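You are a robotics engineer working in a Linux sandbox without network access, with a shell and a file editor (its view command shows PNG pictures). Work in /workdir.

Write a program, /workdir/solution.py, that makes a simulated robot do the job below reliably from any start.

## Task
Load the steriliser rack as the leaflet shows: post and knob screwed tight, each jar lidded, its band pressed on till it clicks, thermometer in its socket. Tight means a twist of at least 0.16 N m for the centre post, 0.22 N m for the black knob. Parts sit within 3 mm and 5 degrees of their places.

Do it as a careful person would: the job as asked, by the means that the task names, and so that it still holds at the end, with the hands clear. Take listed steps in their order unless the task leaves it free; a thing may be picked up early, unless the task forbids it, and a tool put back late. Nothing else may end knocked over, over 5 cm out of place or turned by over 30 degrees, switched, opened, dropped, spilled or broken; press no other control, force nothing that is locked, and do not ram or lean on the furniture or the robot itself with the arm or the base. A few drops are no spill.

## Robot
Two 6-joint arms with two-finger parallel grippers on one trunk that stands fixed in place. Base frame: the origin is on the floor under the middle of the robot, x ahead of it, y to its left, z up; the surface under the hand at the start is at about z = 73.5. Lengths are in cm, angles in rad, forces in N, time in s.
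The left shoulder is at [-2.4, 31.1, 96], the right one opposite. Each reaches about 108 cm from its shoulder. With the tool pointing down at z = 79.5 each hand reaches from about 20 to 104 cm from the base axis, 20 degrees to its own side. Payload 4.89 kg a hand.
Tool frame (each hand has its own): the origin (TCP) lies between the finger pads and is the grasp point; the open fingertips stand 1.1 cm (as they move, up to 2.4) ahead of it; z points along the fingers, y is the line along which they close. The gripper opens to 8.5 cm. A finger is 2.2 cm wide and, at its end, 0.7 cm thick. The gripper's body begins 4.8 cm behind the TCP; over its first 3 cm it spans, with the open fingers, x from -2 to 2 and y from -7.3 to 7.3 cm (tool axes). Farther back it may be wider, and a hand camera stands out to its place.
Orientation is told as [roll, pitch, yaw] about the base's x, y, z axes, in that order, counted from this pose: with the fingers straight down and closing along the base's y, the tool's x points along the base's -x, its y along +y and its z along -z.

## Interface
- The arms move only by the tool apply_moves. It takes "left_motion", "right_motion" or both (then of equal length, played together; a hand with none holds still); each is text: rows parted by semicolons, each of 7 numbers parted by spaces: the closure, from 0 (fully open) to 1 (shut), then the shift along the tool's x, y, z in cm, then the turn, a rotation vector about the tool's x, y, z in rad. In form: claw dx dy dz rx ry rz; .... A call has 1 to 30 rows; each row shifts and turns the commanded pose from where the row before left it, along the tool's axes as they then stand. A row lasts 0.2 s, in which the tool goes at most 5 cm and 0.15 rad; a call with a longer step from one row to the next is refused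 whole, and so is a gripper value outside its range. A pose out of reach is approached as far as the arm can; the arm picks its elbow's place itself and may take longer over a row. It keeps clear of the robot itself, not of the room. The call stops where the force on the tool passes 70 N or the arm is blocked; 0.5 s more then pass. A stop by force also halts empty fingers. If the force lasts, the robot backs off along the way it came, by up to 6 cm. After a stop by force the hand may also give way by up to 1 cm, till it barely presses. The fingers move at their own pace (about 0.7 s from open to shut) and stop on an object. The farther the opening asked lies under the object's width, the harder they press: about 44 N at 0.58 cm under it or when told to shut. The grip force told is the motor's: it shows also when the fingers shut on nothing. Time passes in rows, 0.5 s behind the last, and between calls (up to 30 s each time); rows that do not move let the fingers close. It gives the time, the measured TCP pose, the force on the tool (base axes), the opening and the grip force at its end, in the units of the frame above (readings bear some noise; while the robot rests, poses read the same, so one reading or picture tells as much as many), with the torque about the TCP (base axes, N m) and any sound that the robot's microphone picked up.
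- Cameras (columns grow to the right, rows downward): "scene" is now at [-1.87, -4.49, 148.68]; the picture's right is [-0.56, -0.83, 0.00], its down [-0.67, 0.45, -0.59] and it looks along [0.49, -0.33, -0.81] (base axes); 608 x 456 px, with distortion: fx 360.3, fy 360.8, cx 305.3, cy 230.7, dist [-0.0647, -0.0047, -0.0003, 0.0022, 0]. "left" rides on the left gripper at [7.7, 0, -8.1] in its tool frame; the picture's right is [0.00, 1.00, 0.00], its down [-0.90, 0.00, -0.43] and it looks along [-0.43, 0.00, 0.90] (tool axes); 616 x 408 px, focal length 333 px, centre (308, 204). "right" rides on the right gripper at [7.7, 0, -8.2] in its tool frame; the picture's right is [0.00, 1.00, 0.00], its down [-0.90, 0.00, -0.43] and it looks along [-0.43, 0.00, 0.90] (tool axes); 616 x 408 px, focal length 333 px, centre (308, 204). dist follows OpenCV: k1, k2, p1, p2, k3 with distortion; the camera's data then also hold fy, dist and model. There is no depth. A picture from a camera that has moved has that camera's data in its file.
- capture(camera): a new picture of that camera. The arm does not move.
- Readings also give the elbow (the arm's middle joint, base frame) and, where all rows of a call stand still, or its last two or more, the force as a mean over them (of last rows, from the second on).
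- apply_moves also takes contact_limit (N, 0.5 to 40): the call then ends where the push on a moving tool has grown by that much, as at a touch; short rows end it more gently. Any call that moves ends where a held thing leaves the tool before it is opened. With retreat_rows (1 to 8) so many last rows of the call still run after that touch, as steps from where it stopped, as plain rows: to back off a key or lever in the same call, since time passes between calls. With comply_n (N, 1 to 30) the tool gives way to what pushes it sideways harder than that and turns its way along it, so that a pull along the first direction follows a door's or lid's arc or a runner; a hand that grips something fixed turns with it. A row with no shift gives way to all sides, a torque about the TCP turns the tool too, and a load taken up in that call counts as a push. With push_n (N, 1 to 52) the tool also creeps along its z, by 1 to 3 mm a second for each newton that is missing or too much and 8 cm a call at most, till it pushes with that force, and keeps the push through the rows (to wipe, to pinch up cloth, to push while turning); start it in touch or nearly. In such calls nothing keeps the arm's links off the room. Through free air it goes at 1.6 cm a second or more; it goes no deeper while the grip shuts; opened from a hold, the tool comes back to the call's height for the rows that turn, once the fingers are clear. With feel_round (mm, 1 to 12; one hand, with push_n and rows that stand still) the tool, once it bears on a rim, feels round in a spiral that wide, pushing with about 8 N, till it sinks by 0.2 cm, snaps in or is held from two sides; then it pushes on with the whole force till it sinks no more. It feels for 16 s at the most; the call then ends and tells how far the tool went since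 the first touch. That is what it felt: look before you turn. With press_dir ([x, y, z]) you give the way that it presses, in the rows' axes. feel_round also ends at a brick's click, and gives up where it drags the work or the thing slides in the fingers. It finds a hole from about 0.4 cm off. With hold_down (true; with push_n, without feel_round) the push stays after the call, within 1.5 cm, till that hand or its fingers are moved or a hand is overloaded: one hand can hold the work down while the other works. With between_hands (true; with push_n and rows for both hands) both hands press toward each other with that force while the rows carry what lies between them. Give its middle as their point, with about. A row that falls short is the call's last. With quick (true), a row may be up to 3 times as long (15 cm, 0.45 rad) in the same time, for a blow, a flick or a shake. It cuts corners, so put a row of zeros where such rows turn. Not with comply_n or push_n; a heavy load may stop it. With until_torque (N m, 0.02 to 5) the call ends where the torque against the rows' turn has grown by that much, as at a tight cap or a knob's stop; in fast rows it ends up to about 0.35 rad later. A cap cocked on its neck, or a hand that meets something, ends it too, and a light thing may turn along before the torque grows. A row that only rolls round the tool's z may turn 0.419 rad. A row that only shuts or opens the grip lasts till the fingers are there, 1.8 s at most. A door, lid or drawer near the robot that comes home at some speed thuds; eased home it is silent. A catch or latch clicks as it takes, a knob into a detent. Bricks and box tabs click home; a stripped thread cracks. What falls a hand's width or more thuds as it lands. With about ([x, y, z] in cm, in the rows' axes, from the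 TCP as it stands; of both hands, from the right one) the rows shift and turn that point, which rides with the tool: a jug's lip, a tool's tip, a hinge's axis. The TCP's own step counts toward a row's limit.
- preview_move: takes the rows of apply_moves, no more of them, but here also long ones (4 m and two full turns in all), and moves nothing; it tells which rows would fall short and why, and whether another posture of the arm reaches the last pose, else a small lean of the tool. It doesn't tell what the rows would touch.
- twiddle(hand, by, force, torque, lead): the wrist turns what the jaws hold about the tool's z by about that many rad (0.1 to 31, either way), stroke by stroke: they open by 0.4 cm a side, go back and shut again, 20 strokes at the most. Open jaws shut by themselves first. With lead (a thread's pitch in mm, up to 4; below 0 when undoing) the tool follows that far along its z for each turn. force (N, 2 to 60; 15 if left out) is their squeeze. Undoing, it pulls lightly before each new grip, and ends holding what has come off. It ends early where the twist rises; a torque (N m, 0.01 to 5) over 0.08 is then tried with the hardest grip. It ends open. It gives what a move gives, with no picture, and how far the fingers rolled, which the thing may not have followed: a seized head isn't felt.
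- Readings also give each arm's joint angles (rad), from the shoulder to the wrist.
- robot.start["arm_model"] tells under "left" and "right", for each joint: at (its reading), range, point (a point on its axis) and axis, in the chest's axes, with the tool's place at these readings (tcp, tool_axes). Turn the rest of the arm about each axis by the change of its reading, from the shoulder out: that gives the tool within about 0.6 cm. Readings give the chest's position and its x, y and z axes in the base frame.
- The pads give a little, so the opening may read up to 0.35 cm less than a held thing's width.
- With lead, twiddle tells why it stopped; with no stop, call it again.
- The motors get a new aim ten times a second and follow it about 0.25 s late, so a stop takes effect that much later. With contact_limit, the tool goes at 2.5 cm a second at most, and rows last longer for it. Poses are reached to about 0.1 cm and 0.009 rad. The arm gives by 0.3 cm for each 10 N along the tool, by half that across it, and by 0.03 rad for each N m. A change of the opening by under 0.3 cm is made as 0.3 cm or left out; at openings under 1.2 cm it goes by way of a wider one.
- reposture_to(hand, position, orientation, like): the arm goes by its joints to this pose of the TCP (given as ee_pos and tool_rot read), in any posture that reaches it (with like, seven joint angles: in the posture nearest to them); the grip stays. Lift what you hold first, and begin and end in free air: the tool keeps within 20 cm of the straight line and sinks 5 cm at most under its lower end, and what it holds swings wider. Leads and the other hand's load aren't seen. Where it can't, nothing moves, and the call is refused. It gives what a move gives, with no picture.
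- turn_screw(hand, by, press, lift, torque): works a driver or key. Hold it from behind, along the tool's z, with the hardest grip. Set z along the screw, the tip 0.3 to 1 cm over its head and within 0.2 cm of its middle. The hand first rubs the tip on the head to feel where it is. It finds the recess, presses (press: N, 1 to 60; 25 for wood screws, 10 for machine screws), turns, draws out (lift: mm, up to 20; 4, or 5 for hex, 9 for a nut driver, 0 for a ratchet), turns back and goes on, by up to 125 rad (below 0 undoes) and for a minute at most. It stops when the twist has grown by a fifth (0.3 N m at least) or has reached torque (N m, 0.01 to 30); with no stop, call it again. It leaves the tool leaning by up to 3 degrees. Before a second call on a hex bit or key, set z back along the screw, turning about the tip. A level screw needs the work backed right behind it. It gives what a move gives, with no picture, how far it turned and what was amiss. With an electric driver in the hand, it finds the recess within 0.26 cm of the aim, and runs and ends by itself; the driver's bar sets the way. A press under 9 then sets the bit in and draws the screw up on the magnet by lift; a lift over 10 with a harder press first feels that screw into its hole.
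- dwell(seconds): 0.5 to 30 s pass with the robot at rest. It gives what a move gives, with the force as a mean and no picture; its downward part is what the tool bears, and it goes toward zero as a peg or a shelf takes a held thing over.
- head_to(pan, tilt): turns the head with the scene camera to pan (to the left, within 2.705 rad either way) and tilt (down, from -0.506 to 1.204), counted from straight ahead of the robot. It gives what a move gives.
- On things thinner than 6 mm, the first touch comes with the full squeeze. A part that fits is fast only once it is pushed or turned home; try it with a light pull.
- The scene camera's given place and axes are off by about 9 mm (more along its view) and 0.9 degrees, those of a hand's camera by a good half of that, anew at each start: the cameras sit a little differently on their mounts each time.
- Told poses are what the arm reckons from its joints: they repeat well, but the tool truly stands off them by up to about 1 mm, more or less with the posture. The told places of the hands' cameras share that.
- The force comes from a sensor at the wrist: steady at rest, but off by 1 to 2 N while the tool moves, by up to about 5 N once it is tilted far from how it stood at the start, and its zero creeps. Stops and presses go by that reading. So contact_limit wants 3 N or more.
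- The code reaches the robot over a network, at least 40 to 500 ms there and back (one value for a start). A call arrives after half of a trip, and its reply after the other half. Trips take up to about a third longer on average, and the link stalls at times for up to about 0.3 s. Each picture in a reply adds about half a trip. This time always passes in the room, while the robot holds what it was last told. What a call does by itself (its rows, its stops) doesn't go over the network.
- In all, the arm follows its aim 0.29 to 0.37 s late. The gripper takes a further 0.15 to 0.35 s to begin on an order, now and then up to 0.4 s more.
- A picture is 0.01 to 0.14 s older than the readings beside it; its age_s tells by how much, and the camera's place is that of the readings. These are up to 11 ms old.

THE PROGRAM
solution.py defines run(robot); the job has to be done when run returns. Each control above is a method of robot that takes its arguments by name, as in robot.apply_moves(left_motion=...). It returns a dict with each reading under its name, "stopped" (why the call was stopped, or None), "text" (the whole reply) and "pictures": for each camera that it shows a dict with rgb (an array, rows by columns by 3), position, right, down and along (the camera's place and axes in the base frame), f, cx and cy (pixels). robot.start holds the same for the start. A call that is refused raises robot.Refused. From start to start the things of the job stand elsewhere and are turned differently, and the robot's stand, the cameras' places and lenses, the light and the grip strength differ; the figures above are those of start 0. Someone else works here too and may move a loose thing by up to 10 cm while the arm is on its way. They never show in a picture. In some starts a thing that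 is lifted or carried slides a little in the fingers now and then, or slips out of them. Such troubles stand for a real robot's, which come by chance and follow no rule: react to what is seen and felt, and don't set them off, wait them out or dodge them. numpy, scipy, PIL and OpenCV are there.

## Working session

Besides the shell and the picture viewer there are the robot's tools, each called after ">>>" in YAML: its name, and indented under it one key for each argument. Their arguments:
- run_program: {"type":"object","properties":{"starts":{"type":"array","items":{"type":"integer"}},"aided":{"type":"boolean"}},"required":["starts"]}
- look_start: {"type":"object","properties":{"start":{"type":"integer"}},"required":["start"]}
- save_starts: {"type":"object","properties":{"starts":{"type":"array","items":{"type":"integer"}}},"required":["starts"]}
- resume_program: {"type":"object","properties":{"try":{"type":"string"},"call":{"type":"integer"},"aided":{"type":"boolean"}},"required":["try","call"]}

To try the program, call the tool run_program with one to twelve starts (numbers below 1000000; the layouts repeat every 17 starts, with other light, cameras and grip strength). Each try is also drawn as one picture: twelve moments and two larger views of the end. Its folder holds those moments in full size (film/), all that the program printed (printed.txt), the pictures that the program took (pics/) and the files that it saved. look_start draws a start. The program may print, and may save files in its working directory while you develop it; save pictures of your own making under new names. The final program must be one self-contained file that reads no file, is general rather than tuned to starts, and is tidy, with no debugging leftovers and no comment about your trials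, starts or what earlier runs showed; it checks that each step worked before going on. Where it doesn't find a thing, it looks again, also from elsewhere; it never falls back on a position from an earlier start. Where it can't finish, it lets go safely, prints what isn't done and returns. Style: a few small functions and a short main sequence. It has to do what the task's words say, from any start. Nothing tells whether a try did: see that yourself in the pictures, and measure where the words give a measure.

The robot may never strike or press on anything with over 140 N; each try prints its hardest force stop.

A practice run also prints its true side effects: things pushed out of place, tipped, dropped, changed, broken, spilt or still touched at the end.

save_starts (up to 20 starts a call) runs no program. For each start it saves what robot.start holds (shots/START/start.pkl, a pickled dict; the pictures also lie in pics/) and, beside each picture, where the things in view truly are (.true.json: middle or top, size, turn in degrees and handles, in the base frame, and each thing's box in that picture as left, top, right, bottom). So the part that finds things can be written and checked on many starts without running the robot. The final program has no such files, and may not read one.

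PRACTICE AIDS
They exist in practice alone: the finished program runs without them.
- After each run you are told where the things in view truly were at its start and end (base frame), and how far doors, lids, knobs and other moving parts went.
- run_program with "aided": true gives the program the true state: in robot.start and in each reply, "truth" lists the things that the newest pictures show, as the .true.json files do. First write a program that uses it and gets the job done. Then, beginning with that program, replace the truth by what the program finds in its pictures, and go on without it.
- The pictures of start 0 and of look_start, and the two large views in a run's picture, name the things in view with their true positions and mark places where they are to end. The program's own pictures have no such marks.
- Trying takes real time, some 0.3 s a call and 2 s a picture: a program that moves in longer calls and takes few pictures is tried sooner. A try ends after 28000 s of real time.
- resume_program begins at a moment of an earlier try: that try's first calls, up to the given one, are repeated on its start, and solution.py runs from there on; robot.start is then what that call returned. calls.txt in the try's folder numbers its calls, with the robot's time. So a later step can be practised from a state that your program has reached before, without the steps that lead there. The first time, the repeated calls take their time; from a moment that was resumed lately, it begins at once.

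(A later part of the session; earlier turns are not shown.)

```bash
cd /workdir && cat src/c_vision.py src/d_hand.py
```

```text
# ---------------------------------------------------------------- seeing

CAMERA = np.array([7.68, 0, -8.15])


def soft(value):
    return 0.5 + 0.5 * np.tanh(value)


def colour_masks(rgb):
    """How much each pixel is of each colour, with the table's wood as the reference."""
    image = cv2.GaussianBlur(rgb.astype(np.float32), (0, 0), 0.6) + 6
    r, g, b = cv2.split(image)
    wood = (g > 0.45 * r) & (g < 0.78 * r) & (b > 0.3 * g) & (b < 0.85 * g) & (r > 60)
    if wood.mean() > 0.05:
        r, g, b = cv2.split(image / np.median(image[wood], axis=0) * np.float32([166, 112, 70]))
    grey = soft((b - 0.67 * r) / 20) * soft((1.5 * r - b) / 25) * soft((r - 80) / 22) * soft((r - g + 25) / 12)
    ridge = cv2.morphologyEx(np.log(b), cv2.MORPH_TOPHAT, np.ones((13, 13)))
    pit = cv2.morphologyEx(np.log(g), cv2.MORPH_BLACKHAT, np.ones((13, 13)))
    return {GREY: grey,
            WHITE: grey * soft((g - 135) / 28),
            WIRE: grey * soft((ridge - 0.3) / 0.2),
            SPOT: soft((pit - 0.3) / 0.25),
            BLACK: soft((30 - abs(r - b)) / 18) * soft((120 - r) / 50),
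            DARK: soft((125 - r) / 35),
            CHERRY: soft((r + b - 2 * g - 38) / 20) * soft((r - b) / 15),
            FILLING: soft(np.maximum((0.59 - g / r) / 0.05, (b / g - 0.78) / 0.1)),
            PALE: soft((g / r - 0.76) / 0.06),
            GREEN: soft((g - r + 5) / 30) * soft((g - b + 5) / 15),
            ORANGE: soft((r - g - 95) / 25 + (r - 180) / 12),
            YELLOW: soft((g - b - 70) / 28) * soft((g - 0.62 * r) / 18),
            BRASS: soft(((g - b) / r - 0.36) / 0.08 + (g - b - 50) / 40),
            BLUE: soft((b - r - 5) / 45) * soft((b - g - 5) / 20)}


class View:
    """One picture of the hand camera; `offset` and `mount` correct the camera's told pose."""

    def __init__(self, picture, tool, width, offset, mount):
        self.picture, self.tool, self.width = picture, tool, width
        self.told = frame(picture['position'])
        self.told[:3, :3] = np.transpose([picture[axis] for axis in ('right', 'down', 'along')])
        self.pose = offset @ self.told @ mount
        self.lens = np.array([[picture['f'], 0, picture['cx'] - 0.5], [0, picture['f'], picture['cy'] - 0.5], [0, 0, 1]])

    def pixels(self, points, pose=None):
        seen = carry(inv(self.pose if pose is None else pose), points) @ self.lens.T
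        return seen[..., :2] / np.maximum(seen[..., 2:], 0.5)

    @cached_property
    def masks(self):
        """The colour masks, unknown (nan) where the fingers are."""
        hidden = np.zeros(self.picture['rgb'].shape[:2], np.uint8)
        for low, high in finger_boxes(self.width):
            corners = np.stack(np.meshgrid(*zip(low - 0.08, high + 0.08)), -1).reshape(-1, 3)
            cv2.fillConvexPoly(hidden, cv2.convexHull(self.pixels(carry(self.tool, corners)).astype(np.int32)), 1)
        return {colour: np.where(hidden, np.float32('nan'), mask) for colour, mask in colour_masks(self.picture['rgb']).items()}

    def sample(self, colour, points):
        return cv2.remap(self.masks[colour], self.pixels(points).astype(np.float32), None, cv2.INTER_LINEAR, borderValue=np.nan)


def probes(kind, pose, eye, margin):
    """Per colour, the points just inside and just outside the edges that show from `eye`."""
    toward = carry(inv(pose), eye[None])[0]
    facing = kind.edges[:, 3:5] @ toward[:2] / norm(kind.edges[:, 3:5], axis=1) / max(norm(toward[:2]), 1e-3)
    facing *= np.where(kind.edges[:, 5] * (toward[2] - kind.edges[:, 2]) > 0, -1, 1)
    edges = kind.edges[(facing >= kind.edges[:, 8] - 1e-6) & (facing <= kind.edges[:, 9] + 1e-6)]
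    for colour in np.unique(edges[:, 6]):
        own = edges[edges[:, 6] == colour]
        yield int(colour), own[:, :3] - own[:, 3:6] * np.minimum(margin, own[:, 7:8]), own[:, :3] + own[:, 3:6] * margin


def match(views, kind, poses, margin):
    """For each pose, the mean colour contrast across the kind's edges."""
    total, seen, wanted = np.zeros((3, len(poses)))
    for view in views:
        for colour, inside, outside in probes(kind, poses[0], view.pose[:3, 3], margin):
            contrast = view.sample(colour, carry(poses, inside)) - view.sample(colour, carry(poses, outside))
            total += np.nansum(contrast, 1)
            seen += np.isfinite(contrast).sum(1)
            wanted += len(inside) / len(views)
    return total / np.maximum(seen, 0.5 * wanted)


def fit(views, kind, pose, spread, about=None):
    """Best pose near `pose`, and its match. `spread` is the doubt in the axes of `about`."""
    about = pose if about is None else about
    random = np.random.default_rng(0)
    mean, cov = np.zeros(6), np.diag(np.square(spread))
    least = cov / max(spread[:3]) ** 2 / 4
    for margin in np.geomspace(np.clip(max(spread[:3]), 0.2, 0.4), 0.07, 12):
        steps = random.multivariate_normal(mean, cov + least * margin ** 2, 500)
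        steps[0] = mean
        scores = match(views, kind, about @ nudges(steps) @ inv(about) @ pose, margin)
        best = steps[np.argsort(scores)[-40:]]
        mean, cov = best.mean(0), 1.2 * np.cov(best.T) + 0.1 * cov
    pose = about @ nudges(mean[None]) @ inv(about) @ pose
    return pose[0], match(views, kind, pose, 0.2)[0]


def scan(views, kind, area=WORK_AREA, step=0.5):
    """The likeliest places of a kind within an area of the table, best first."""
    size = (int((area[1] - area[0]) / step), int((area[3] - area[2]) / step))
    maps, poses = [], []
    for yaw in kind.yaws:
        pose = frame((area[0], area[2], TABLE + kind.rest[0]), yaw, kind.rest[1])
        total, seen, wanted = np.zeros(size[::-1], np.float32), 0, 0
        for colour, inside, outside in probes(kind, pose, pose[:3, 3] + [0, 0, 1], 0.45):
            inside, outside = (points[::1 + len(points) // 30] for points in (inside, outside))
            wanted += len(inside)
            for view in views:
                project = view.lens @ inv(view.pose)[:3]
                for pair in zip(carry(pose, inside), carry(pose, outside)):
                    a, b = (cv2.warpPerspective(view.masks[colour], np.c_[project[:, :2] * step, project @ [*point, 1]], size,
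                                                flags=cv2.INTER_LINEAR | cv2.WARP_INVERSE_MAP, borderValue=np.nan) for point in pair)
                    known = np.isfinite(a - b)
                    total += np.where(known, a - b, 0)
                    seen += known.astype(np.float32)
        maps.append(total / np.maximum(seen, wanted * min(len(views), 1.5)))
        poses.append(pose)
    score, turn = np.max(maps, 0), np.argmax(maps, 0)
    peaks = np.argwhere(score == cv2.dilate(score, np.ones((13, 13))))
    peaks = peaks[np.argsort(-score[tuple(peaks.T)])[:kind.count * (4 if kind.upright else 1) + 3]]
    return [(frame((column * step, row * step, 0)) @ poses[turn[row, column]], score[row, column]) for row, column in peaks]


def turned_to_socket(views, plate):
    """The rack's pose, given roughly that of its round plate."""
    plate, _ = fit(views, PLATE, plate, (0.8, 0.8, 0, 0, 0, 0))
    turns = np.array([plate @ frame(yaw=yaw) for yaw in np.arange(0, 2 * np.pi, 0.02)])
    return turns[match(views, SLEEVE, turns, 0.4).argmax()]


def hole_pixels(view, rack):
    """The rack's holes that show in a view, and their pixels."""
    dark = np.nan_to_num(view.masks[SPOT])
    count, labels, stats, _ = cv2.connectedComponentsWithStats((dark > 0.4).astype(np.uint8))
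    expected = view.pixels(carry(rack, HOLES))
    for label in range(1, count):
        wide, high, area = stats[label, 2:]
        if area >= 6 and max(wide, high) < 12 and area > 0.55 * wide * high:
            spot = labels == label
            middle = np.average(np.argwhere(spot)[:, ::-1], axis=0, weights=dark[spot] - 0.35)
            gaps = norm(expected - middle, axis=1)
            if gaps.min() < 4:
                yield [*HOLES[gaps.argmin()], *middle]


def calibrate(views, rack):
    """The camera's corrections and the rack's pose, from the rack's holes in several views."""
    found = [np.reshape(list(hole_pixels(view, fit([view], RACK, rack, (0.7, 0.7, 0.4, 0, 0, 0.03))[0])), (-1, 5)) for view in views]

    def solved(x):
        return nudges(x[None, :6])[0], rack @ frame(x[6:9], x[9])

    def misses(x):
        mount, pose = solved(x)
        gaps = [view.pixels(carry(pose, holes[:, :3]), view.told @ mount) - holes[:, 3:] for view, holes in zip(views, found)]
        return np.r_[np.vstack(gaps).ravel(), x[:3] * 0.5]

    result = least_squares(misses, np.zeros(10), loss='soft_l1', f_scale=0.3)
    if sum(len(holes) > 12 for holes in found) < 4 or np.median(abs(result.fun)) > 0.5:
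        return None
    offset = frame(np.mean([(view.tool @ frame(CAMERA) - view.told)[:3, 3] for view in views], axis=0))
    mount, pose = solved(result.x)
    return (offset, mount), offset @ pose


# ---------------------------------------------------------------- moving

FULL_WIDTH = 8.53
ARM_AXIS = np.array([6.0, -42.0])


def tool_pose(place, yaw=0.0, pitch=0.0, roll=0.0):
    return frame(place, yaw, pitch, roll) @ np.diag([-1.0, 1, -1, 1])


def pitch_of(tool):
    return np.arctan2(tool[2, 0], -tool[2, 2])


def camera_over(x, y, distance, yaw=0.0, pitch=0.44):
    """The tool pose from which the camera looks at a point of the table; by default straight down."""
    return tool_pose((x, y, TABLE), yaw, pitch) @ frame(distance * np.array([0.43, 0, -0.9]) - CAMERA)


def wrist(tool):
    """The right arm's bearing at a tool pose, and points along its wrist's links."""
    middle = tool[:3, 3] - 24.2 * tool[:3, 2]
    x, y = middle[:2] - ARM_AXIS
    bearing = np.arctan2(y, x) - np.arcsin(min(13.4 / np.hypot(x, y), 1))
    side = np.array([-np.sin(bearing), np.cos(bearing), 0])
    back = np.cross(side, tool[:3, 2])
    joint = middle + 10 * back / norm(back)
    return bearing, np.array([(middle + joint) / 2, joint, joint - 6.5 * side, joint - 13 * side])


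def twist(tool):
    """How far the hand is turned from the middle of its range."""
    return (heading(tool) - wrist(tool)[0] + np.pi) % (2 * np.pi) - np.pi


def swing(start, goal):
    """Poses from start to goal that turn the way the wrist's range allows."""
    yaws = [wrist(pose)[0] + twist(pose) for pose in (start, goal)]
    pitches = [pitch_of(pose) for pose in (start, goal)]
    shares = np.linspace(0, 1, 2 + int(abs(yaws[1] - yaws[0]) / 1.2))[1:-1]
    return [tool_pose(start[:3, 3] + s * (goal - start)[:3, 3], np.interp(s, (0, 1), yaws), np.interp(s, (0, 1), pitches))
            for s in shares] + [goal]


class Hand:
    """One arm with its gripper and camera. Every move is reckoned from the measured pose."""

    def __init__(self, robot, side):
        self.robot, self.side = robot, side
        self.corrections = np.eye(4), np.eye(4)
        self.closure, self.load, self.clicked = 0.0, None, False
        self.read(robot.start)

    def read(self, reply):
        roll, pitch, yaw = reply[f'{self.side}_tool_rot']
        self.pose = tool_pose(reply[f'{self.side}_ee_pos'], yaw, pitch, roll)
        self.width, self.squeeze = reply[f'{self.side}_width'], reply[f'{self.side}_grasp_force']
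        self.torque = np.array(reply[f'{self.side}_torque'])
        self.stopped, self.text = reply.get('stopped'), reply.get('text', '')
        self.clicked = self.clicked or 'snap' in self.text or 'click' in self.text

    def rows(self, goals, step=4.8, turn=0.145):
        rows = []
        for start, goal in zip([self.pose, *goals], goals):
            change = inv(start) @ goal
            spin = Rotation.from_matrix(change[:3, :3]).as_rotvec()
            count = 1 + int(max(norm(change[:3, 3]) / step, norm(spin) / turn))
            rows += [[*Rotation.from_rotvec(-spin * i / count).apply(change[:3, 3] / count), *spin / count] for i in range(count)]
        return rows

    def motion(self, rows):
        return {f'{self.side}_motion': '; '.join(' '.join(f'{v:.5f}' for v in (self.closure, *row)) for row in rows)}

    def play(self, rows, **options):
        for first in range(0, len(rows), 30):
            self.read(self.robot.apply_moves(**self.motion(rows[first:first + 30]), **options))
            if self.stopped:
                return False
        return True

    def reaches(self, goals):
        try:
            return 'every row is in reach' in self.robot.preview_move(**self.motion(self.rows(goals, 100, 1.5)))['text']
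        except self.robot.Refused:
            return False

    def move(self, *goals):
        """Moves through free air; true if it got there."""
        return self.play(self.rows(goals)) and norm((self.pose - goals[-1])[:3, 3]) < 1

    def feel(self, goal, force=8, step=0.5):
        """Moves slowly and stops at a touch; true if there was none."""
        return self.play(self.rows([goal], step), contact_limit=force)

    def trim(self, goal):
        for _ in range(3):
            if norm((self.pose - goal)[:3, 3]) > 0.06 or norm((self.pose - goal)[:3, :3]) > 0.01:
                self.feel(goal)

    def push(self, force, **options):
        self.play([[0] * 6] * 8, push_n=force, **options)

    def twiddle(self, torque):
        """Screws on what is between the fingers; true once it takes the torque."""
        self.read(self.robot.twiddle(hand=self.side, by=28, lead=1.25, torque=torque, force=25))
        return 'rose to the torque' in self.text

    def open(self, width):
        self.closure = float(np.clip(1 - width / FULL_WIDTH, 0, 1))
        self.play([[0] * 6])

    def holds(self):
        """Whether the load is in the fingers; a doubtful reading is taken again."""
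        if self.squeeze < 20 or self.stopped:
            self.play([[0] * 6] * 3)
        return self.squeeze > 5 and abs(self.width - self.load.grip.width) < 0.4

    def look(self):
        return View(self.robot.capture(camera=self.side)['pictures'][self.side], self.pose, self.width, *self.corrections)
```

```bash
cd /workdir && cat src/e_scene.py src/f_plan.py
```

```text
# ---------------------------------------------------------------- the table

CLEAR = 16.0
HIGH = TABLE + 29.5
PARTS = (STAR, JAR, LID, BAND, POST, KNOB, THERMOMETER)


class Scene:
    """What is known to be on the table. Loaded parts are kept in the rack's frame."""

    def __init__(self):
        self.rack = None
        self.fixed, self.loose, self.loaded = [], [], []
        self.surveys, self.wanted = 0, None

    def points(self, without=None):
        racked = [Thing(RACK, self.rack), *(Thing(part.kind, self.rack @ part.pose) for part in self.loaded)]
        return np.vstack([thing.points() for thing in racked + self.fixed + self.loose if thing is not without])

    def front(self):
        """The x up to which the easels leave the table free."""
        return min([thing.pose[0, 3] for thing in self.fixed if thing.kind is EASEL], default=WORK_AREA[1] - 10)

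    def has_room(self, thing):
        x, y = middle = thing.middle()
        gaps = [norm(other.middle() - middle) for other in self.loose if other.kind is not THERMOMETER]
        on_table = x > self.front() - 48 and abs(y - self.rack[1, 3]) < 54
        return (x < self.front() + 3 and norm(middle - self.rack[:2, 3]) > 10.4 and (on_table or thing.kind not in FALLEN)
                and (thing.kind is THERMOMETER or min(gaps, default=9) > 2.2))

    def of(self, kind):
        return [thing for thing in self.loose if thing.kind is kind]

    def fallen(self, kind):
        return [thing for thing in self.loose if thing.kind.upright is kind]

    def racked(self, kind):
        return [part for part in self.loaded if part.kind is kind]


def route(hand, scene, goal, hanging=2.5):
    """Up, across the free middle of the table, and on to a pose above the goal."""
    level = max(TABLE + CLEAR + hanging, goal[2, 3])
    up, over = raised(hand.pose, max(level - hand.pose[2, 3], 0)), raised(goal, level - goal[2, 3])
    start, end = (frame((np.clip(pose[0, 3], 42, scene.front() - 9) - pose[0, 3], 0, 0)) @ pose for pose in (up, over))
    return [up, start, *swing(start, end), over]


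def overview(hand, spots, distance):
    """Pictures from above everything, as straight down as the arm's reach allows."""
    views = []
    for x, y in spots:
        up = raised(hand.pose, max(HIGH - hand.pose[2, 3], 0))
        paths = [[up, *swing(up, camera_over(x, y, distance, 0, pitch))] for pitch in (0.44, 0.3, 0.15, 0)]
        hand.move(*next(filter(hand.reaches, paths), paths[-1]))
        views.append(hand.look())
    return views


def table_views(hand, scene):
    """Pictures of the whole table, from other places each time."""
    dx, dy = [(0, 0), (-5, 10), (4, -10)][scene.surveys % 3]
    scene.surveys += 1
    return overview(hand, np.add([(46, -88), (46, -48), (46, -8), (72, -8), (72, -48), (72, -88)], (dx, dy)), 50)


def measure(views, thing, doubt):
    """Fits a thing as it lies. Of a propped knob only the line of its lean can be told."""
    kind, pose = thing.kind, thing.pose
    half = frame((0, 0, kind.body[:, 2].max() / 2))
    if kind in (KNOB, THERMOMETER):
        ways = (1, 1, 1, 0.4, 0.4, 0) if kind is KNOB else (1, 1, 1.5, 0.1, 0.15, 0)
        free, score = fit(views, kind, pose, doubt * np.array(ways), pose @ half)
        middle, yaw = (free @ half)[:3, 3], np.arctan2(free[1, 2], free[0, 2])
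        if middle[2] > TABLE + 1.5 and lean(free) > 0.3:
            return Thing(kind, frame(middle, yaw, 0 if kind is KNOB else lean(free)) @ inv(half), True), score
        pose = frame(middle, yaw, kind.rest[1]) @ inv(half)
        pose[2, 3] = TABLE + kind.rest[0] + 1.2 * (middle[2] > TABLE + 1.8)
    about, spread = frame((pose @ half)[:3, 3]), (doubt, doubt, 0, 0, 0, 0.1 * doubt * (len(kind.yaws) > 1))
    starts = [about @ frame(yaw=yaw) @ inv(about) @ pose for yaw in ((0, np.pi) if kind is JAR_DOWN else (0,))]
    pose, score = max((fit(views, kind, start, spread, about) for start in starts), key=lambda pair: pair[1])
    return Thing(kind, pose), score


def find_parts(views, scene):
    """Finds the parts that are not yet loaded. One of the kind in work may have fallen over."""
    scene.loose = []
    for kind in PARTS:
        missing = kind.count - len(scene.racked(kind))
        forms = [kind] + [form for form in FALLEN if form.upright is kind is scene.wanted]
        likely = [Thing(form, pose) for form in forms if missing for pose, _ in scan(views, form)]
        found = [measure(views, thing, 0.6) for thing in likely if scene.has_room(thing)]
        for thing, score in sorted(found, key=lambda pair: -pair[1]):
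            if score > thing.kind.sure and len(scene.of(kind) + scene.fallen(kind)) < missing and scene.has_room(thing):
                scene.loose.append(thing)


def find_easels(views, scene):
    for pose, score in scan(views, EASEL):
        if score > EASEL.sure and all(apart(pose, other.pose) > 40 for other in scene.fixed):
            scene.fixed.append(Thing(EASEL, pose))


def find_block(views, scene, post):
    """The wooden block that the post stands on."""
    turns = np.array([post.pose @ frame(yaw=yaw) @ frame((5.2, 0, -1.2)) for yaw in BLOCK.yaws])
    scene.fixed = [thing for thing in scene.fixed if thing.kind is not BLOCK]
    scene.fixed.append(Thing(BLOCK, turns[match(views, BLOCK, turns, 0.25).argmax()]))


def first_survey(hand, scene):
    """Finds the rack, calibrates the camera on it, and finds all other things."""
    for _ in range(3):
        views = table_views(hand, scene)
        plate, score = scan(views, PLATE)[0]
        if score < PLATE.sure / 2:
            continue
        close = []
        for dx, dy, yaw, pitch in [(-3, -9, -1.5, 0.1), (-6, 0, -1.4, 0.44), (0, 9, 0, 0), (0, -9, 0, 0.44), (-6, 0, 1.4, 0.44), (-3, 9, 1.5, 0.1)]:
            hand.move(*swing(hand.pose, camera_over(plate[0, 3] + dx, plate[1, 3] + dy, 35, yaw, pitch)))
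            close.append(hand.look())
        solved = calibrate(close + views, turned_to_socket(close, plate))
        if solved:
            hand.corrections, scene.rack = solved
            close, views = ([View(view.picture, view.tool, view.width, *hand.corrections) for view in group] for group in (close, views))
            if abs(heading(inv(scene.rack) @ turned_to_socket(close, scene.rack))) < 0.08:
                find_easels(views, scene)
                return find_parts(views, scene)
    raise Unfinished('the rack was not found')


def find_rack(views, scene):
    rack, score = fit(views, RACK, scene.rack, (0.3, 0.3, 0, 0, 0, 0.02))
    if score < RACK.sure:
        plate = frame((*scan(views, PLATE)[0][0][:2, 3], scene.rack[2, 3]))
        rack, score = fit(views, RACK, turned_to_socket(views, plate), (0.3, 0.3, 0, 0, 0, 0.02))
    if score > RACK.sure and abs(carry(rack, HOLES) - carry(scene.rack, HOLES)).max() > 0.1:
        scene.rack = rack
    return score > RACK.sure


def survey(hand, scene):
    views = table_views(hand, scene)
    find_rack(views, scene)
    find_parts(views, scene)


# ---------------------------------------------------------------- choosing a grip

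ROUND = np.arange(0, 2 * np.pi, np.pi / 24)
FIFTHS = np.arange(5) * 2 * np.pi / 5
LEANS = (0, 0.3, -0.3)


@dataclass
class Grip:
    height: float           # where on the part's axis
    width: float
    reach: float            # how far the fingertips pass that place
    pitches: tuple = LEANS
    turns: tuple = tuple(ROUND)

    @property
    def opening(self):
        return self.width + 1.3


def grasps(thing, grip, pitch):
    """Tool poses that take a thing with the fingers closing level, clear of what it lies on."""
    spot = (thing.pose @ frame((0, 0, grip.height)))[:3, 3]
    spot[2] = max(spot[2], thing.points()[:, 2].min() + 0.25 + grip.reach * np.cos(pitch) + 1.1 * abs(np.sin(pitch)))
    return [tool_pose(spot, heading(thing.pose) + turn, pitch) @ frame((0, 0, grip.reach - fingertip(grip.width))) for turn in grip.turns]


def gaps(tool, width, points):
    """How near each piece of the hand and wrist comes to the points."""
    boxes = hand_boxes(width)[:, None].astype(np.float32)
    beyond = abs(carry(inv(tool), points).astype(np.float32) - boxes.mean(2)) - np.ptp(boxes, axis=2) / 2
    hand = norm(np.maximum(beyond, 0), axis=2) + np.minimum(beyond.max(2), 0)
    links = norm(points - wrist(tool)[1][:, None], axis=2) - 5.5
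    return np.vstack([hand, links]).min(1)


def ranked(tools, width, points):
    """(cost, least gap, pose) of the tool poses that suit the arm, best first."""
    spot = tools[0][:3, 3]
    wanted = norm(points[:, :2] - spot[:2], axis=1) < 12 + 2 * np.maximum(points[:, 2] - spot[2], 0)
    points = np.vstack([points[wanted & (points[:, 2] > spot[2] - 5)], [spot - 50]])
    rated = []
    for tool in tools:
        if abs(twist(tool)) < 2.97 and norm(wrist(tool)[1][1, :2] - ARM_AXIS) > 21.5:
            near = gaps(tool, width, points)
            cost = np.exp(-np.maximum(near, -1.5) / 0.4).sum() + 0.03 * abs(twist(tool)) + 0.6 * abs(tool[2, 0])
            rated.append((cost, near.min(), tool))
    return sorted(rated, key=lambda option: option[0])


def placings(target, held, turns):
    return [target @ frame(yaw=turn) @ inv(held) for turn in turns]


def first_in_reach(hand, scene, options):
    """The first of the ranked options whose tool pose the arm can get to."""
    for option in options[:25]:
        if hand.reaches([*route(hand, scene, raised(option[2], 7)), option[2]]):
            return option
    return None


def choose(hand, scene, things, grips, target=None, turns=ROUND):
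    """(cost, least gap, tool pose, thing, grip) of the freest way to take one of the things to a target."""
    options, placing = [], {}
    for thing in things:
        others = scene.points(without=thing)
        for rank, grip in enumerate(grips):
            for pitch in grip.pitches:
                picks = ranked(grasps(thing, grip, pitch), grip.opening, others)
                if picks and target is not None and pitch not in placing:
                    places = ranked(placings(target, inv(picks[0][2]) @ thing.pose, turns), grip.opening, others)
                    placing[pitch] = places[0][0] if places else 99
                options += [(cost + placing.get(pitch, 0) + 0.3 * rank, gap, tool, thing, grip) for cost, gap, tool in picks[:12:2] or picks]
    return first_in_reach(hand, scene, sorted(options, key=lambda option: option[0]))
```

```bash
cd /workdir && cat src/g_carry.py; cat dev/hook.py dev/lg.py dev/sh.sh dev/mk.py; ls runs runs/022*
```

```text
# ---------------------------------------------------------------- taking and setting down

GRIPS = {POST: [Grip(6.3, 2.6, 0.9, (0,))],
         JAR: [Grip(4.8, 5.75, 1.15)],
         LID: [Grip(2.3, 1.77, 0.72)],
         BAND: [Grip(0.9, 5.6, 0.65)],
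         STAR: [Grip(1.7, 2.52, 0.95, turns=tuple(FIFTHS))],
         KNOB: [Grip(1.2, 3.31, 0.8, (0,))],
         THERMOMETER: [Grip(12.68, 3.55, 0.9, (0.74,), (0,))],
         POST_DOWN: [Grip(5.5, 2.6, 0.9, (0.95,), (0,))],
         JAR_DOWN: [Grip(4.2, 5.75, 1.15, (0.95,), (0,))],
         LID_DOWN: [Grip(0.7, 4.85, 1.4, (0.95,), (0,))],
         BAND_OVER: [Grip(0.8, 5.65, 1.1, (0.95,), (0,))]}


@dataclass
class Load:
    """A part in the fingers."""
    thing: Thing
    grip: Grip
    origin: np.ndarray  # the tool's pose where it was taken
    held: np.ndarray    # its pose in the tool's frame

    def hanging(self, tool):
        return tool[2, 3] - carry(tool @ self.held, self.thing.kind.body)[:, 2].min()


def expect(condition, trouble):
    if not condition:
        raise Mishap(trouble)


def relocate(views, thing):
    """Measures a thing anew. One that seemed fallen may turn out to stand."""
    forms = [thing]
    if thing.kind.upright:
        forms.append(Thing(thing.kind.upright, frame((*thing.middle(), TABLE + thing.kind.upright.rest[0]))))
    seen, score = max((measure(views, form, 0.6) for form in forms), key=lambda pair: pair[1])
    expect(score > seen.kind.sure, 'it is not where it was')
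    thing.kind, thing.pose, thing.propped = seen.kind, seen.pose, seen.propped


def inspect(hand, thing):
    """Measures a thing from three sides; gives the pictures."""
    x, y = thing.middle()
    views = overview(hand, [(max(x - 4, 40), y - 14), (max(x - 4, 40), y + 14), (min(x + 15, 72), y)], 42)
    relocate(views, thing)
    return views


def take(hand, scene, option, views):
    """Corrects a planned grip by a close picture, takes the part and lifts it."""
    expect(option, 'there is no way to take it')
    _, _, planned, thing, grip = option
    hand.open(grip.opening)
    expect(hand.move(*route(hand, scene, raised(planned, 7))) and hand.feel(raised(planned, 7), step=1), 'the way to it is not free')
    if views is not None:
        relocate([*views, hand.look()], thing)
    tool = min(grasps(thing, grip, pitch_of(planned)), key=lambda pose: norm((pose - planned)[:3, :3]))
    hand.trim(raised(tool, 7))
    hand.feel(tool)
    hand.trim(tool)
    expect(norm((hand.pose - tool)[:3, 3]) < 0.3, 'the fingers met something')
    hand.open(grip.width - 0.72)
    held = inv(hand.pose) @ thing.pose
    held[1, 3] -= (held @ frame((0, 0, grip.height)))[1, 3]
    hand.load = Load(thing, grip, hand.pose, held)
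    expect(hand.holds(), 'the fingers missed it')
    hand.play(hand.rows([raised(hand.pose, 4)], 1))
    expect(hand.holds(), 'it slipped')


def bring(hand, scene, target, turns):
    """Carries the load to above a target; gives the turn of the part that suits the hand."""
    load = hand.load
    others = scene.points(without=load.thing)
    option = first_in_reach(hand, scene, ranked(placings(target, load.held, turns), load.grip.opening, others))
    expect(option, 'its place is out of reach')
    arrived = hand.move(*route(hand, scene, option[2], load.hanging(option[2])))
    expect(hand.holds(), 'it slipped')
    expect(arrived, 'the way to its place is not free')
    return inv(target) @ option[2] @ load.held


def lower(hand, tool, hover, search=3):
    """Lowers the load to a tool pose, feeling round if it lands early; true if it got there.

    A part that finds no lower place and is only a little high has slid in the fingers.
    """
    force = 3.5 if hand.load.thing.kind is THERMOMETER else 5
    if not hand.feel(raised(tool, hover + 0.6), step=1):
        return False
    hand.trim(raised(tool, hover + 0.6))
    hand.feel(raised(tool, -0.4), force, 0.2)
    landed = hand.pose
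    if landed[2, 3] > tool[2, 3] + 0.25 and hand.holds():
        hand.push(force + 1, feel_round=search, press_dir=list(-hand.pose[2, :3]))
        if hand.pose[2, 3] > landed[2, 3] - 0.2:
            hand.move(landed)
    return hand.pose[2, 3] < tool[2, 3] + 0.9


def is_enclosed(hand):
    """Whether the stem in the fingers is held from both sides."""
    start, middle = hand.pose, raised(hand.pose, 0.5)
    torques = []
    for side in (-0.4, 0.4):
        hand.play(hand.rows([middle @ frame((0, side, 0))], 0.2))
        torques.append(hand.torque @ np.cross(middle[:3, 1], [0, 0, 1]))
    hand.play(hand.rows([middle], 0.2))
    hand.feel(start, 3.5, 0.2)
    return torques[0] - torques[1] > 0.15


def set_in(hand, scene, seat, hover, turns):
    """Brings the load into a seat, which is given in the rack's frame."""
    load, rack = hand.load, scene.rack
    thin = load.thing.kind is THERMOMETER
    turn = bring(hand, scene, rack @ seat, turns)
    above = hand.pose
    for search in (3, 5, 7):
        expect(thin or find_rack([hand.look()], scene) and apart(rack, scene.rack) < 1, 'the rack is not where it was')
        down = lower(hand, scene.rack @ seat @ turn @ inv(load.held), hover, search)
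        expect(hand.holds(), 'it slipped')
        if down and (not thin or is_enclosed(hand)):
            return
        hand.move(raised(hand.pose, hover), above)
    raise Mishap('it does not go in')


def release(hand):
    hand.open(min(hand.width + 1.3, FULL_WIDTH))
    hand.load = None


def withdraw(hand):
    goal = raised(hand.pose, np.clip(HIGH - hand.pose[2, 3], 0, 7))
    hand.move(goal) or hand.move(goal)


def let_go(hand, scene):
    """Puts what the fingers hold back where it came from, and lifts the hand clear."""
    if hand.load and hand.holds():
        origin = hand.load.origin
        if apart(hand.pose, origin) > 1:
            hand.move(*route(hand, scene, origin, hand.load.hanging(hand.pose)))
        lower(hand, origin, 1)
    release(hand)
    withdraw(hand)


def touch(hand, scene, spot, width):
    """Sets the fingertips down on a spot of the rack; gives how far above it they landed."""
    tools = [tool_pose(carry(scene.rack, spot[None])[0] + [0, 0, fingertip(width) + 1], yaw) for yaw in ROUND]
    option = first_in_reach(hand, scene, ranked(tools, width, scene.points()))
    expect(option and hand.move(*route(hand, scene, option[2])), 'the fingers cannot get to it')
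    hand.open(width)
    hand.feel(option[2], 5)
    hand.trim(option[2])
    hand.feel(raised(option[2], -1.6), 5, 0.2)
    return hand.pose[2, 3] - option[2][2, 3] + 1


def free_spot(hand, scene, pitch, turns):
    """A pose on the table, with room around it, where the load can be laid at a pitch and taken again."""
    load, kind = hand.load, hand.load.thing.kind
    others, grip = scene.points(without=load.thing), GRIPS[kind][0]
    middles = np.array([(scene.front() - dx, scene.rack[1, 3] + dy) for dx in (22, 26, 30, 34, 38) for dy in range(-40, 41, 4)])
    room = np.array([norm(others[:, :2] - middle, axis=1).min() for middle in middles])
    for index in np.argsort(0.03 * norm(middles - hand.pose[:2, 3], axis=1) - np.minimum(room, 18)):
        for yaw in (0, 0.8, -0.8, 1.6, -1.6):
            body = carry(frame(yaw=yaw, pitch=pitch), kind.body)
            spot = frame((*middles[index] - body.mean(0)[:2], TABLE - body[:, 2].min()), yaw, pitch)
            ways = [placings(spot, load.held, turns)] + [grasps(Thing(kind, spot), grip, grip.pitches[0])] * (pitch > 1)
            best = [ranked(tools, grip.opening, others)[:1] for tools in ways]
            if room[index] > np.ptp(body[:, :2], axis=0).max() / 2 + 1.5 and all(way and way[0][1] > 1 and first_in_reach(hand, scene, way) for way in best):
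                return spot
    raise Mishap('there is no room to lay it down')


def lay_free(hand, scene, pitch):
    """Lays the load on a free spot of the table, at a pitch."""
    thing = hand.load.thing
    turns = (0,) if np.sin(pitch) > 0.1 else ROUND
    spot = free_spot(hand, scene, pitch, turns)
    tool = spot @ bring(hand, scene, spot, turns) @ inv(hand.load.held)
    hand.feel(raised(tool, 1.5), 5, 1)
    hand.feel(raised(tool, -0.3), 4, 0.2)
    thing.pose = spot
    release(hand)
    withdraw(hand)


def move_free(hand, scene, thing, views):
    """Moves a part that lies awkwardly to a free spot."""
    kind, grip = thing.kind, GRIPS[thing.kind][0]
    turns = (0, np.pi) if thing.propped or np.sin(kind.rest[1]) > 0.1 else tuple(ROUND)
    grips = [Grip(grip.height, grip.width, reach, turns=turns) for reach in (0.7, 0.3)]
    if kind is THERMOMETER:
        grips += [Grip(height, 0.5, 0.6, turns=turns) for height in (9.3, 7)]
    take(hand, scene, choose(hand, scene, [thing], grips), views)
    lay_free(hand, scene, kind.rest[1])


def is_awkward(option):
    return not option or option[1] < 0.15 or option[3].propped


def stand_up(hand, scene, thing):
    """Brings a fallen part upright, a quarter turn at a time."""
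    views = inspect(hand, thing)
    if lean(thing.pose) > 1 and is_awkward(choose(hand, scene, [thing], GRIPS[thing.kind])):
        move_free(hand, scene, thing, views)
        views = inspect(hand, thing)
    while lean(thing.pose) > 1:
        take(hand, scene, choose(hand, scene, [thing], GRIPS[thing.kind]), views)
        lay_free(hand, scene, max(lean(thing.pose) - np.pi / 2, 0))
        views = None
    if thing.kind.upright:
        thing.kind, thing.pose = thing.kind.upright, frame((*thing.middle(), TABLE))




# ---- development logging
import json as _json, sys as _sys, time as _time, traceback as _tb
_log = open('log.txt', 'w'); _pics = open('views.jsonl', 'w'); _T0 = _time.time(); _S = {'n': 0, 'pic': 0, 'truth': [], 'hand': None}
_STD = ('clock', 'left_', 'right_', 'chest', 'head pan', 'left joints', 'right joints', 'truth')
_NAMES = {'rack': 'steriliser', 'post': 'centre post', 'jar': 'jar of', 'lid': 'glass lid', 'band': 'brass band', 'star': 'star', 'knob': 'knob', 'thermometer': 'thermo'}
def _say(*a): print(*a, file=_log, flush=True)
def _r(v, n=2): return '[' + ' '.join(f'{x:.{n}f}' for x in v) + ']'
def _who(): return '<'.join(f.name for f in _tb.extract_stack()[-3:-8:-1] if f.name not in ('play', 'call', '_wrapped', '<lambda>'))[:40]
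class _Robot:
    def __init__(s, r): s._r = r; s.start = r.start; s.Refused = r.Refused
    def __getattr__(s, name):
        def call(**kw):
            _S['n'] += 1
            try: res = getattr(s._r, name)(**kw)
            except s.Refused as e:
                _say(_S['n'], name, 'REFUSED', str(e)[:200]); raise
            if name == 'capture':
                _S['truth'] = res.get('truth', [])
            elif name == 'preview_move':
                if 'every row is in reach' not in res['text']: _say(_S['n'], 'preview:', res['text'][:160].replace('\n', ' '))
            else:
                h = 'left' if 'left_motion' in kw else 'right'
                extra = [l[:230 if 'stopped in row' not in l else 75] for l in res['text'].split('\n') if l and not l.startswith(_STD) and 'stops so far' not in l]
                opts = {k: v for k, v in kw.items() if 'motion' not in k and k not in ('press_dir', 'hand')}
                _say(_S['n'], _who(), opts or '', _r(res[h + '_ee_pos']), _r(res[h + '_tool_rot']), 'F', _r(res[h + '_ft_force'], 0), 'w', res[h + '_width'], round(res[h + '_grasp_force']), 't%.0f/%.0f' % (res['clock'], _time.time() - _T0), *extra)
            return res
        return call
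_look = Hand.look
def _newlook(s):
    v = _look(s); _S['pic'] += 1; v.n = _S['n']; v.truth = _S['truth']
    cv2.imwrite('v%03d.png' % _S['n'], v.picture['rgb'][:, :, ::-1])
    print(_json.dumps({'n': _S['n'], 'who': _who(), 'tool': s.pose.tolist(), 'width': s.width, 'mount': s.corrections[1].tolist(), 'offset': s.corrections[0].tolist(), 'truth': v.truth,
                       'picture': {k: np.asarray(x).tolist() for k, x in v.picture.items() if k != 'rgb'}}), file=_pics, flush=True)
    return v
Hand.look = _newlook
_fit = fit
def fit(views, kind, pose, spread, about=None):
    p, sc = _fit(views, kind, pose, spread, about)
    who = _who()
    if 'find_parts' not in who and 'calibrate' not in who:
        c = p[:3, 3] + p[:3, 2] * kind.body[:, 2].max() / 2
        T = [t for t in getattr(views[-1], 'truth', []) if _NAMES[kind.name] in t['name']]
        t = min(T, key=lambda t: norm(c - t['centre'])) if T else None
        _say('   fit', kind.name, who, 'v%d' % getattr(views[-1], 'n', 0), _r(p[:3, 3]), 'lean %.1f' % np.degrees(lean(p)), 'moved', _r((p - pose)[:3, 3]), 'score %.2f' % sc,
             *(['err', _r(c - t['centre']), 'tilt', t['tilt']] if t else []))
        print(_json.dumps({'fit': kind.name, 'who': who, 'views': [getattr(v, 'n', 0) for v in views], 'from': pose.tolist(), 'pose': p.tolist(), 'score': float(sc)}), file=_pics, flush=True)
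    return p, sc
_find_parts = find_parts
def find_parts(views, scene):
    _find_parts(views, scene)
    _say('   parts', *[t.kind.name + '!' * (t.kind in FALLEN) + _r(t.middle(), 1) for t in scene.loose], 'rack', _r(scene.rack[:3, 3]), round(heading(scene.rack), 3))
_choose = choose
def choose(*a, **k):
    o = _choose(*a, **k)
    _say('   choose', o and (o[3].kind.name, 'cost %.2f gap %.2f' % o[:2], _r(o[2][:3, 3]), 'yaw %.2f' % heading(o[2]), 'sin pitch %.2f' % o[2][2, 0], o[4].height, o[4].reach))
    return o
_persist = persist
def persist(hand, scene, name, step, *arguments):
    _say('==', name, step.__name__)
    return _persist(hand, scene, name, step, *arguments)
_expect = expect
def expect(condition, trouble):
    if not condition: _say('!! MISHAP', trouble)
    _expect(condition, trouble)
_run = run
def run(robot):
    try: _run(_Robot(robot))
    except Exception:
        _say(_tb.format_exc()); raise
    print('calls', _S['n'], 'real %.0f s' % (_time.time() - _T0))
import sys,json,os; sys.path.insert(0,'/workdir/dev')
from off import *
def load(run):
    V={};F=[]
    for l in open(f'/workdir/runs/{run}/views.jsonl'):
        d=json.loads(l)
        if 'fit' in d: F.append(d); continue
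        p=d['picture']; p['rgb']=cv2.imread(f'/workdir/runs/{run}/v%03d.png'%d['n'])[:,:,::-1]
        v=View(p,np.array(d['tool']),d['width'],np.array(d.get('offset',np.eye(4))),np.array(d['mount'])); v.truth=d['truth']; v.who=d['who']; v.n=d['n']; V[d['n']]=v
    return V,F
def tr(v,kind): return [t for t in v.truth if NAMES[kind.name] in t['name']]
def crop(v,p,size=100,z=3):
    c=v.pixels(np.array([p],float))[0]
    if not(20<c[0]<596 and 20<c[1]<388): return None
    im=cv2.getRectSubPix(v.picture['rgb'][:,:,::-1].copy(),(size,size),(float(c[0]),float(c[1])))
    return cv2.resize(im,None,fx=z,fy=z,interpolation=cv2.INTER_CUBIC)
#!/bin/bash
# usage: sh.sh RUN FROM TO  (call numbers)
awk -v a=$2 -v b=$3 '/^[0-9]+ /{n=$1} n>=a && n<=b' /workdir/runs/$1/log.txt | grep -vE "trim<|overview<|preview:" | sed -E 's/<persist[a-z<>]*//; s/stopped in row [0-9]+ \(right hand\): the force.*/STOP/; s/stopped in row [0-9]+ \(right hand\)://; s/lean 0.0 //; s/\{.contact_limit.: ([0-9.]+)\}/cl\1/; s/ t[0-9]+\/[0-9]+//' | cut -c1-${4:-220}
import glob,sys
src=''.join(open(f).read() for f in sorted(glob.glob('/workdir/src/*.py'))).rstrip()+'\n'
open('/workdir/main.py','w').write(src)
if len(sys.argv)>1:
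    open('/workdir/solution.py','w').write(src+(''.join(open('/workdir/dev/%s.py'%h).read() for h in sys.argv[1:]) if sys.argv[1]!='final' else ''))
runs:
002_start1
003_start0
004_start0
005_start0
006_start0
006_start10
007_start1
007_start11
007_start12
007_start13
007_start2
007_start3
007_start4
007_start5
007_start6
007_start7
007_start8
007_start9
008_start14
008_start15
008_start16
009_start0
010_start0
011_start0
012_start0
013_start0
014_start0
015_start1
016_start1
016_start4
017_start0
017_start10
017_start12
017_start15
017_start16
017_start2
017_start3
017_start5
018_start0
018_start12
018_start18
018_start21
018_start23
018_start24
018_start25
018_start26
018_start28
018_start3
018_start30
018_start5
019_start18
019_start25
019_start31
019_start41
020_start1
020_start14
020_start16
020_start6
020_start7
020_start9
021_start1
021_start10
021_start14
021_start2
021_start6
021_start7
022_start35
022_start36
022_start38
022_start40
022_start42
022_start43
022_start44
022_start45
022_start47
022_start48
022_start50
022_start58

runs/022_start35:
calls.txt
film
film.png
log.txt
pics
printed.txt
solution.py
v004.png
v007.png
v010.png
v014.png
v017.png
v022.png
v024.png
v026.png
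v028.png
v030.png
v032.png
v034.png
v038.png
v041.png
v044.png
v049.png
v058.png
v081.png
v088.png
v096.png
v101.png
v113.png
v122.png
v127.png
v137.png
v144.png
v149.png
v158.png
v167.png
v172.png
v180.png
v189.png
v194.png
v204.png
v213.png
v218.png
v227.png
v233.png
v238.png
v248.png
v257.png
v262.png
v268.png
v276.png
v281.png
v291.png
v297.png
v302.png
v311.png
v317.png
v330.png
v341.png
v349.png
v363.png
v375.png
v381.png
v397.png
v406.png
v415.png
v432.png
v442.png
v448.png
v462.png
v474.png
v480.png
v483.png
v486.png
v489.png
v494.png
v505.png
v524.png
v527.png
v530.png
v533.png
v537.png
v543.png
v559.png
v562.png
v565.png
v570.png
v591.png
views.jsonl

runs/022_start36:
calls.txt
film
film.png
log.txt
pics
printed.txt
solution.py
v004.png
v007.png
v010.png
v014.png
v017.png
v022.png
v024.png
v026.png
v028.png
v030.png
v032.png
v034.png
v038.png
v041.png
v045.png
v050.png
v058.png
v078.png
v088.png
v097.png
v102.png
v111.png
v118.png
v123.png
v132.png
v139.png
v144.png
v153.png
v162.png
v167.png
v176.png
v183.png
v188.png
v198.png
v204.png
v209.png
v218.png
v227.png
v232.png
v241.png
v250.png
v255.png
v267.png
v276.png
v281.png
v291.png
v298.png
v303.png
v312.png
v321.png
v337.png
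v346.png
v355.png
v369.png
v375.png
v382.png
v396.png
v407.png
v413.png
v427.png
v433.png
v439.png
v454.png
v463.png
v470.png
v475.png
v478.png
v481.png
v485.png
v488.png
v492.png
v496.png
v499.png
v503.png
v508.png
v514.png
v533.png
v536.png
v539.png
v542.png
v545.png
v550.png
v568.png
views.jsonl

runs/022_start38:
calls.txt
film
film.png
log.txt
pics
printed.txt
solution.py
v004.png
v007.png
v010.png
v014.png
v017.png
v022.png
v024.png
v026.png
v028.png
v030.png
v032.png
v034.png
v037.png
v040.png
v043.png
v048.png
v057.png
v081.png
v093.png
v102.png
v107.png
v118.png
v121.png
v124.png
v128.png
v131.png
v135.png
v140.png
v152.png
v160.png
v165.png
v176.png
v185.png
v190.png
v198.png
v207.png
v212.png
v221.png
v232.png
v237.png
v247.png
v252.png
v257.png
v264.png
v269.png
v274.png
v286.png
v293.png
v298.png
v309.png
v318.png
v323.png
v335.png
v342.png
v347.png
v358.png
v367.png
v380.png
v390.png
v395.png
v408.png
v416.png
v425.png
v441.png
v450.png
v459.png
v475.png
v484.png
v491.png
v504.png
v513.png
v521.png
v524.png
v527.png
v530.png
v535.png
v544.png
v566.png
v569.png
v572.png
v575.png
v578.png
v584.png
v602.png
v605.png
v608.png
v613.png
v631.png
views.jsonl

runs/022_start40:
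calls.txt
film
film.png
log.txt
pics
printed.txt
solution.py
v004.png
v007.png
v010.png
v014.png
v017.png
v022.png
v024.png
v026.png
v028.png
v030.png
v032.png
v034.png
v038.png
v041.png
v045.png
v050.png
v059.png
v080.png
v090.png
v099.png
v104.png
v115.png
v123.png
v128.png
v136.png
v143.png
v148.png
v160.png
v166.png
v171.png
v177.png
v186.png
v191.png
v203.png
v209.png
v214.png
v223.png
v229.png
v234.png
v246.png
v252.png
v257.png
v269.png
v278.png
v283.png
v294.png
v301.png
v306.png
v318.png
v325.png
v340.png
v349.png
v356.png
v371.png
v378.png
v387.png
v400.png
v410.png
v416.png
v429.png
v439.png
v448.png
v463.png
v471.png
v482.png
v485.png
v488.png
v491.png
v496.png
v506.png
v529.png
v532.png
v535.png
v538.png
v541.png
v546.png
v564.png
views.jsonl

runs/022_start42:
calls.txt
film
film.png
log.txt
pics
printed.txt
solution.py
v004.png
v007.png
v010.png
v014.png
v017.png
v022.png
v024.png
v026.png
v028.png
v030.png
v032.png
v034.png
v037.png
v040.png
v043.png
v048.png
v059.png
v080.png
v090.png
v096.png
v101.png
v111.png
v118.png
v123.png
v130.png
v137.png
v142.png
v150.png
v157.png
v162.png
v171.png
v178.png
v183.png
v193.png
v199.png
v204.png
v212.png
v221.png
v226.png
v234.png
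v243.png
v248.png
v260.png
v267.png
v272.png
v281.png
v290.png
v295.png
v305.png
v308.png
v311.png
v315.png
v318.png
v322.png
v327.png
v337.png
v346.png
v360.png
v367.png
v376.png
v392.png
v401.png
v410.png
v424.png
v431.png
v438.png
v453.png
v460.png
v466.png
v478.png
v485.png
v493.png
v496.png
v499.png
v502.png
v507.png
v516.png
v536.png
v539.png
v542.png
v545.png
v549.png
v555.png
v572.png
v575.png
v578.png
v583.png
v604.png
views.jsonl

runs/022_start43:
calls.txt
film
film.png
log.txt
pics
printed.txt
solution.py
v004.png
v007.png
v010.png
v014.png
v017.png
v022.png
v024.png
v026.png
v028.png
v030.png
v032.png
v034.png
v038.png
v041.png
v045.png
v050.png
v060.png
v081.png
v093.png
v102.png
v107.png
v114.png
v123.png
v128.png
v134.png
v140.png
v145.png
v154.png
v160.png
v165.png
v177.png
v186.png
v191.png
v198.png
v207.png
v212.png
v221.png
v230.png
v235.png
v244.png
v253.png
v258.png
v266.png
v272.png
v277.png
v289.png
v298.png
v303.png
v309.png
v318.png
v335.png
v345.png
v351.png
v364.png
v376.png
v384.png
v397.png
v406.png
v415.png
v428.png
v438.png
v446.png
v459.png
v470.png
v476.png
v479.png
v482.png
v486.png
v491.png
v500.png
v524.png
v527.png
v530.png
v533.png
v536.png
v542.png
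v561.png
v564.png
v567.png
v572.png
v592.png
views.jsonl

runs/022_start44:
calls.txt
film
film.png
log.txt
pics
printed.txt
solution.py
v004.png
v007.png
v010.png
v014.png
v017.png
v022.png
v024.png
v026.png
v028.png
v030.png
v032.png
v034.png
v038.png
v041.png
v044.png
v049.png
v055.png
v077.png
v087.png
v094.png
v099.png
v106.png
v114.png
v119.png
v129.png
v137.png
v142.png
v151.png
v157.png
v162.png
v174.png
v180.png
v185.png
v196.png
v203.png
v208.png
v219.png
v227.png
v232.png
v244.png
v253.png
v258.png
v270.png
v277.png
v282.png
v293.png
v299.png
v304.png
v312.png
v320.png
v336.png
v347.png
v353.png
v366.png
v375.png
v381.png
v398.png
v410.png
v415.png
v431.png
v443.png
v452.png
v468.png
v477.png
v480.png
v483.png
v487.png
v490.png
v494.png
v499.png
v508.png
v514.png
v517.png
v520.png
v523.png
v528.png
v539.png
v559.png
v562.png
v568.png
v572.png
v578.png
v583.png
v586.png
v589.png
v593.png
v597.png
v603.png
v606.png
v609.png
v613.png
v616.png
v619.png
v625.png
v644.png
v647.png
v650.png
v655.png
v676.png
views.jsonl

runs/022_start45:
calls.txt
film
film.png
log.txt
pics
printed.txt
solution.py
v004.png
v007.png
v010.png
v014.png
v017.png
v022.png
v024.png
v026.png
v028.png
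v030.png
v032.png
v034.png
v037.png
v040.png
v043.png
v048.png
v058.png
v079.png
v085.png
v094.png
v099.png
v109.png
v115.png
v120.png
v126.png
v132.png
v137.png
v149.png
v157.png
v162.png
v171.png
v179.png
v184.png
v196.png
v203.png
v208.png
v220.png
v229.png
v234.png
v241.png
v247.png
v252.png
v264.png
v273.png
v278.png
v287.png
v296.png
v301.png
v310.png
v316.png
v333.png
v343.png
v352.png
v366.png
v375.png
v384.png
v400.png
v409.png
v416.png
v430.png
v439.png
v448.png
v464.png
v476.png
v482.png
v485.png
v488.png
v491.png
v496.png
v503.png
v528.png
v531.png
v534.png
v537.png
v541.png
v546.png
v565.png
v568.png
v571.png
v576.png
v597.png
views.jsonl

runs/022_start47:
calls.txt
film
film.png
log.txt
pics
printed.txt
solution.py
v004.png
v007.png
v010.png
v014.png
v017.png
v022.png
v024.png
v026.png
v028.png
v030.png
v032.png
v034.png
v038.png
v041.png
v044.png
v049.png
v057.png
v081.png
v091.png
v099.png
v104.png
v115.png
v122.png
v127.png
v143.png
v146.png
v149.png
v153.png
v156.png
v160.png
v165.png
v175.png
v181.png
v186.png
v195.png
v205.png
v210.png
v220.png
v227.png
v232.png
v239.png
v247.png
v252.png
v261.png
v270.png
v275.png
v286.png
v294.png
v299.png
v305.png
v311.png
v316.png
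v326.png
v334.png
v339.png
v349.png
v358.png
v372.png
v382.png
v391.png
v405.png
v413.png
v420.png
v436.png
v446.png
v455.png
v471.png
v482.png
v491.png
v504.png
v515.png
v518.png
v521.png
v525.png
v529.png
v535.png
v540.png
v549.png
v559.png
v562.png
v565.png
v568.png
v573.png
v585.png
v607.png
v610.png
v613.png
v616.png
v619.png
v624.png
v648.png
views.jsonl

runs/022_start48:
calls.txt
film
film.png
log.txt
pics
printed.txt
solution.py
v004.png
v007.png
v010.png
v014.png
v017.png
v022.png
v024.png
v026.png
v028.png
v030.png
v032.png
v034.png
v037.png
v040.png
v043.png
v048.png
v058.png
v077.png
v086.png
v095.png
v100.png
v107.png
v115.png
v120.png
v127.png
v136.png
v141.png
v148.png
v154.png
v159.png
v170.png
v179.png
v184.png
v193.png
v201.png
v206.png
v215.png
v221.png
v226.png
v232.png
v241.png
v246.png
v257.png
v266.png
v271.png
v279.png
v288.png
v293.png
v301.png
v310.png
v326.png
v334.png
v340.png
v354.png
v363.png
v369.png
v382.png
v391.png
v400.png
v415.png
v424.png
v433.png
v450.png
v461.png
v467.png
v470.png
v473.png
v478.png
v481.png
v484.png
v488.png
v491.png
v495.png
v500.png
v503.png
v506.png
v510.png
v514.png
v520.png
v525.png
v528.png
v531.png
v535.png
v538.png
v543.png
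v548.png
v551.png
v554.png
v558.png
v561.png
v565.png
v570.png
v573.png
v576.png
v580.png
v584.png
v590.png
v595.png
v598.png
v601.png
v605.png
v608.png
v613.png
v618.png
v621.png
v624.png
v628.png
v631.png
v635.png
v640.png
v643.png
v646.png
v650.png
v654.png
v660.png
views.jsonl

runs/022_start50:
calls.txt
film
film.png
log.txt
pics
printed.txt
solution.py
v004.png
v007.png
v010.png
v014.png
v017.png
v022.png
v024.png
v026.png
v028.png
v030.png
v032.png
v034.png
v037.png
v040.png
v044.png
v049.png
v061.png
v079.png
v085.png
v094.png
v099.png
v108.png
v117.png
v122.png
v131.png
v137.png
v142.png
v153.png
v162.png
v167.png
v177.png
v186.png
v191.png
v194.png
v199.png
v204.png
v226.png
v235.png
v244.png
v249.png
v259.png
v268.png
v273.png
v285.png
v291.png
v296.png
v305.png
v311.png
v316.png
v326.png
v335.png
v340.png
v349.png
v357.png
v373.png
v383.png
v391.png
v405.png
v415.png
v421.png
v433.png
v442.png
v449.png
v463.png
v473.png
v479.png
v495.png
v507.png
v518.png
v521.png
v524.png
v529.png
v532.png
v535.png
v539.png
v542.png
v546.png
v551.png
v554.png
v557.png
v561.png
v565.png
v571.png
v576.png
v579.png
v582.png
v586.png
v589.png
v594.png
v599.png
v602.png
v605.png
v609.png
v612.png
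v616.png
v621.png
v624.png
v627.png
v631.png
v635.png
v641.png
v646.png
v649.png
v652.png
v656.png
v659.png
v664.png
v669.png
v672.png
v675.png
v679.png
v682.png
v686.png
v691.png
v694.png
v697.png
v701.png
v705.png
v711.png
views.jsonl

runs/022_start58:
calls.txt
film
film.png
log.txt
pics
printed.txt
solution.py
v004.png
v007.png
v010.png
v014.png
v017.png
v022.png
v024.png
v026.png
v028.png
v030.png
v032.png
v034.png
v037.png
v040.png
v043.png
v048.png
v054.png
v077.png
v086.png
v095.png
v100.png
v112.png
v120.png
v125.png
v133.png
v141.png
v146.png
v158.png
v168.png
v173.png
v184.png
v190.png
v195.png
v203.png
v209.png
v214.png
v223.png
v232.png
v237.png
v244.png
v252.png
v257.png
v269.png
v275.png
v280.png
v289.png
v295.png
v300.png
v309.png
v315.png
v330.png
v339.png
v345.png
v358.png
v366.png
v373.png
v387.png
v395.png
v403.png
v419.png
v428.png
v436.png
v452.png
v458.png
v464.png
v467.png
v470.png
v473.png
v478.png
v485.png
v507.png
v510.png
v513.png
v516.png
v519.png
v524.png
v544.png
views.jsonl
```

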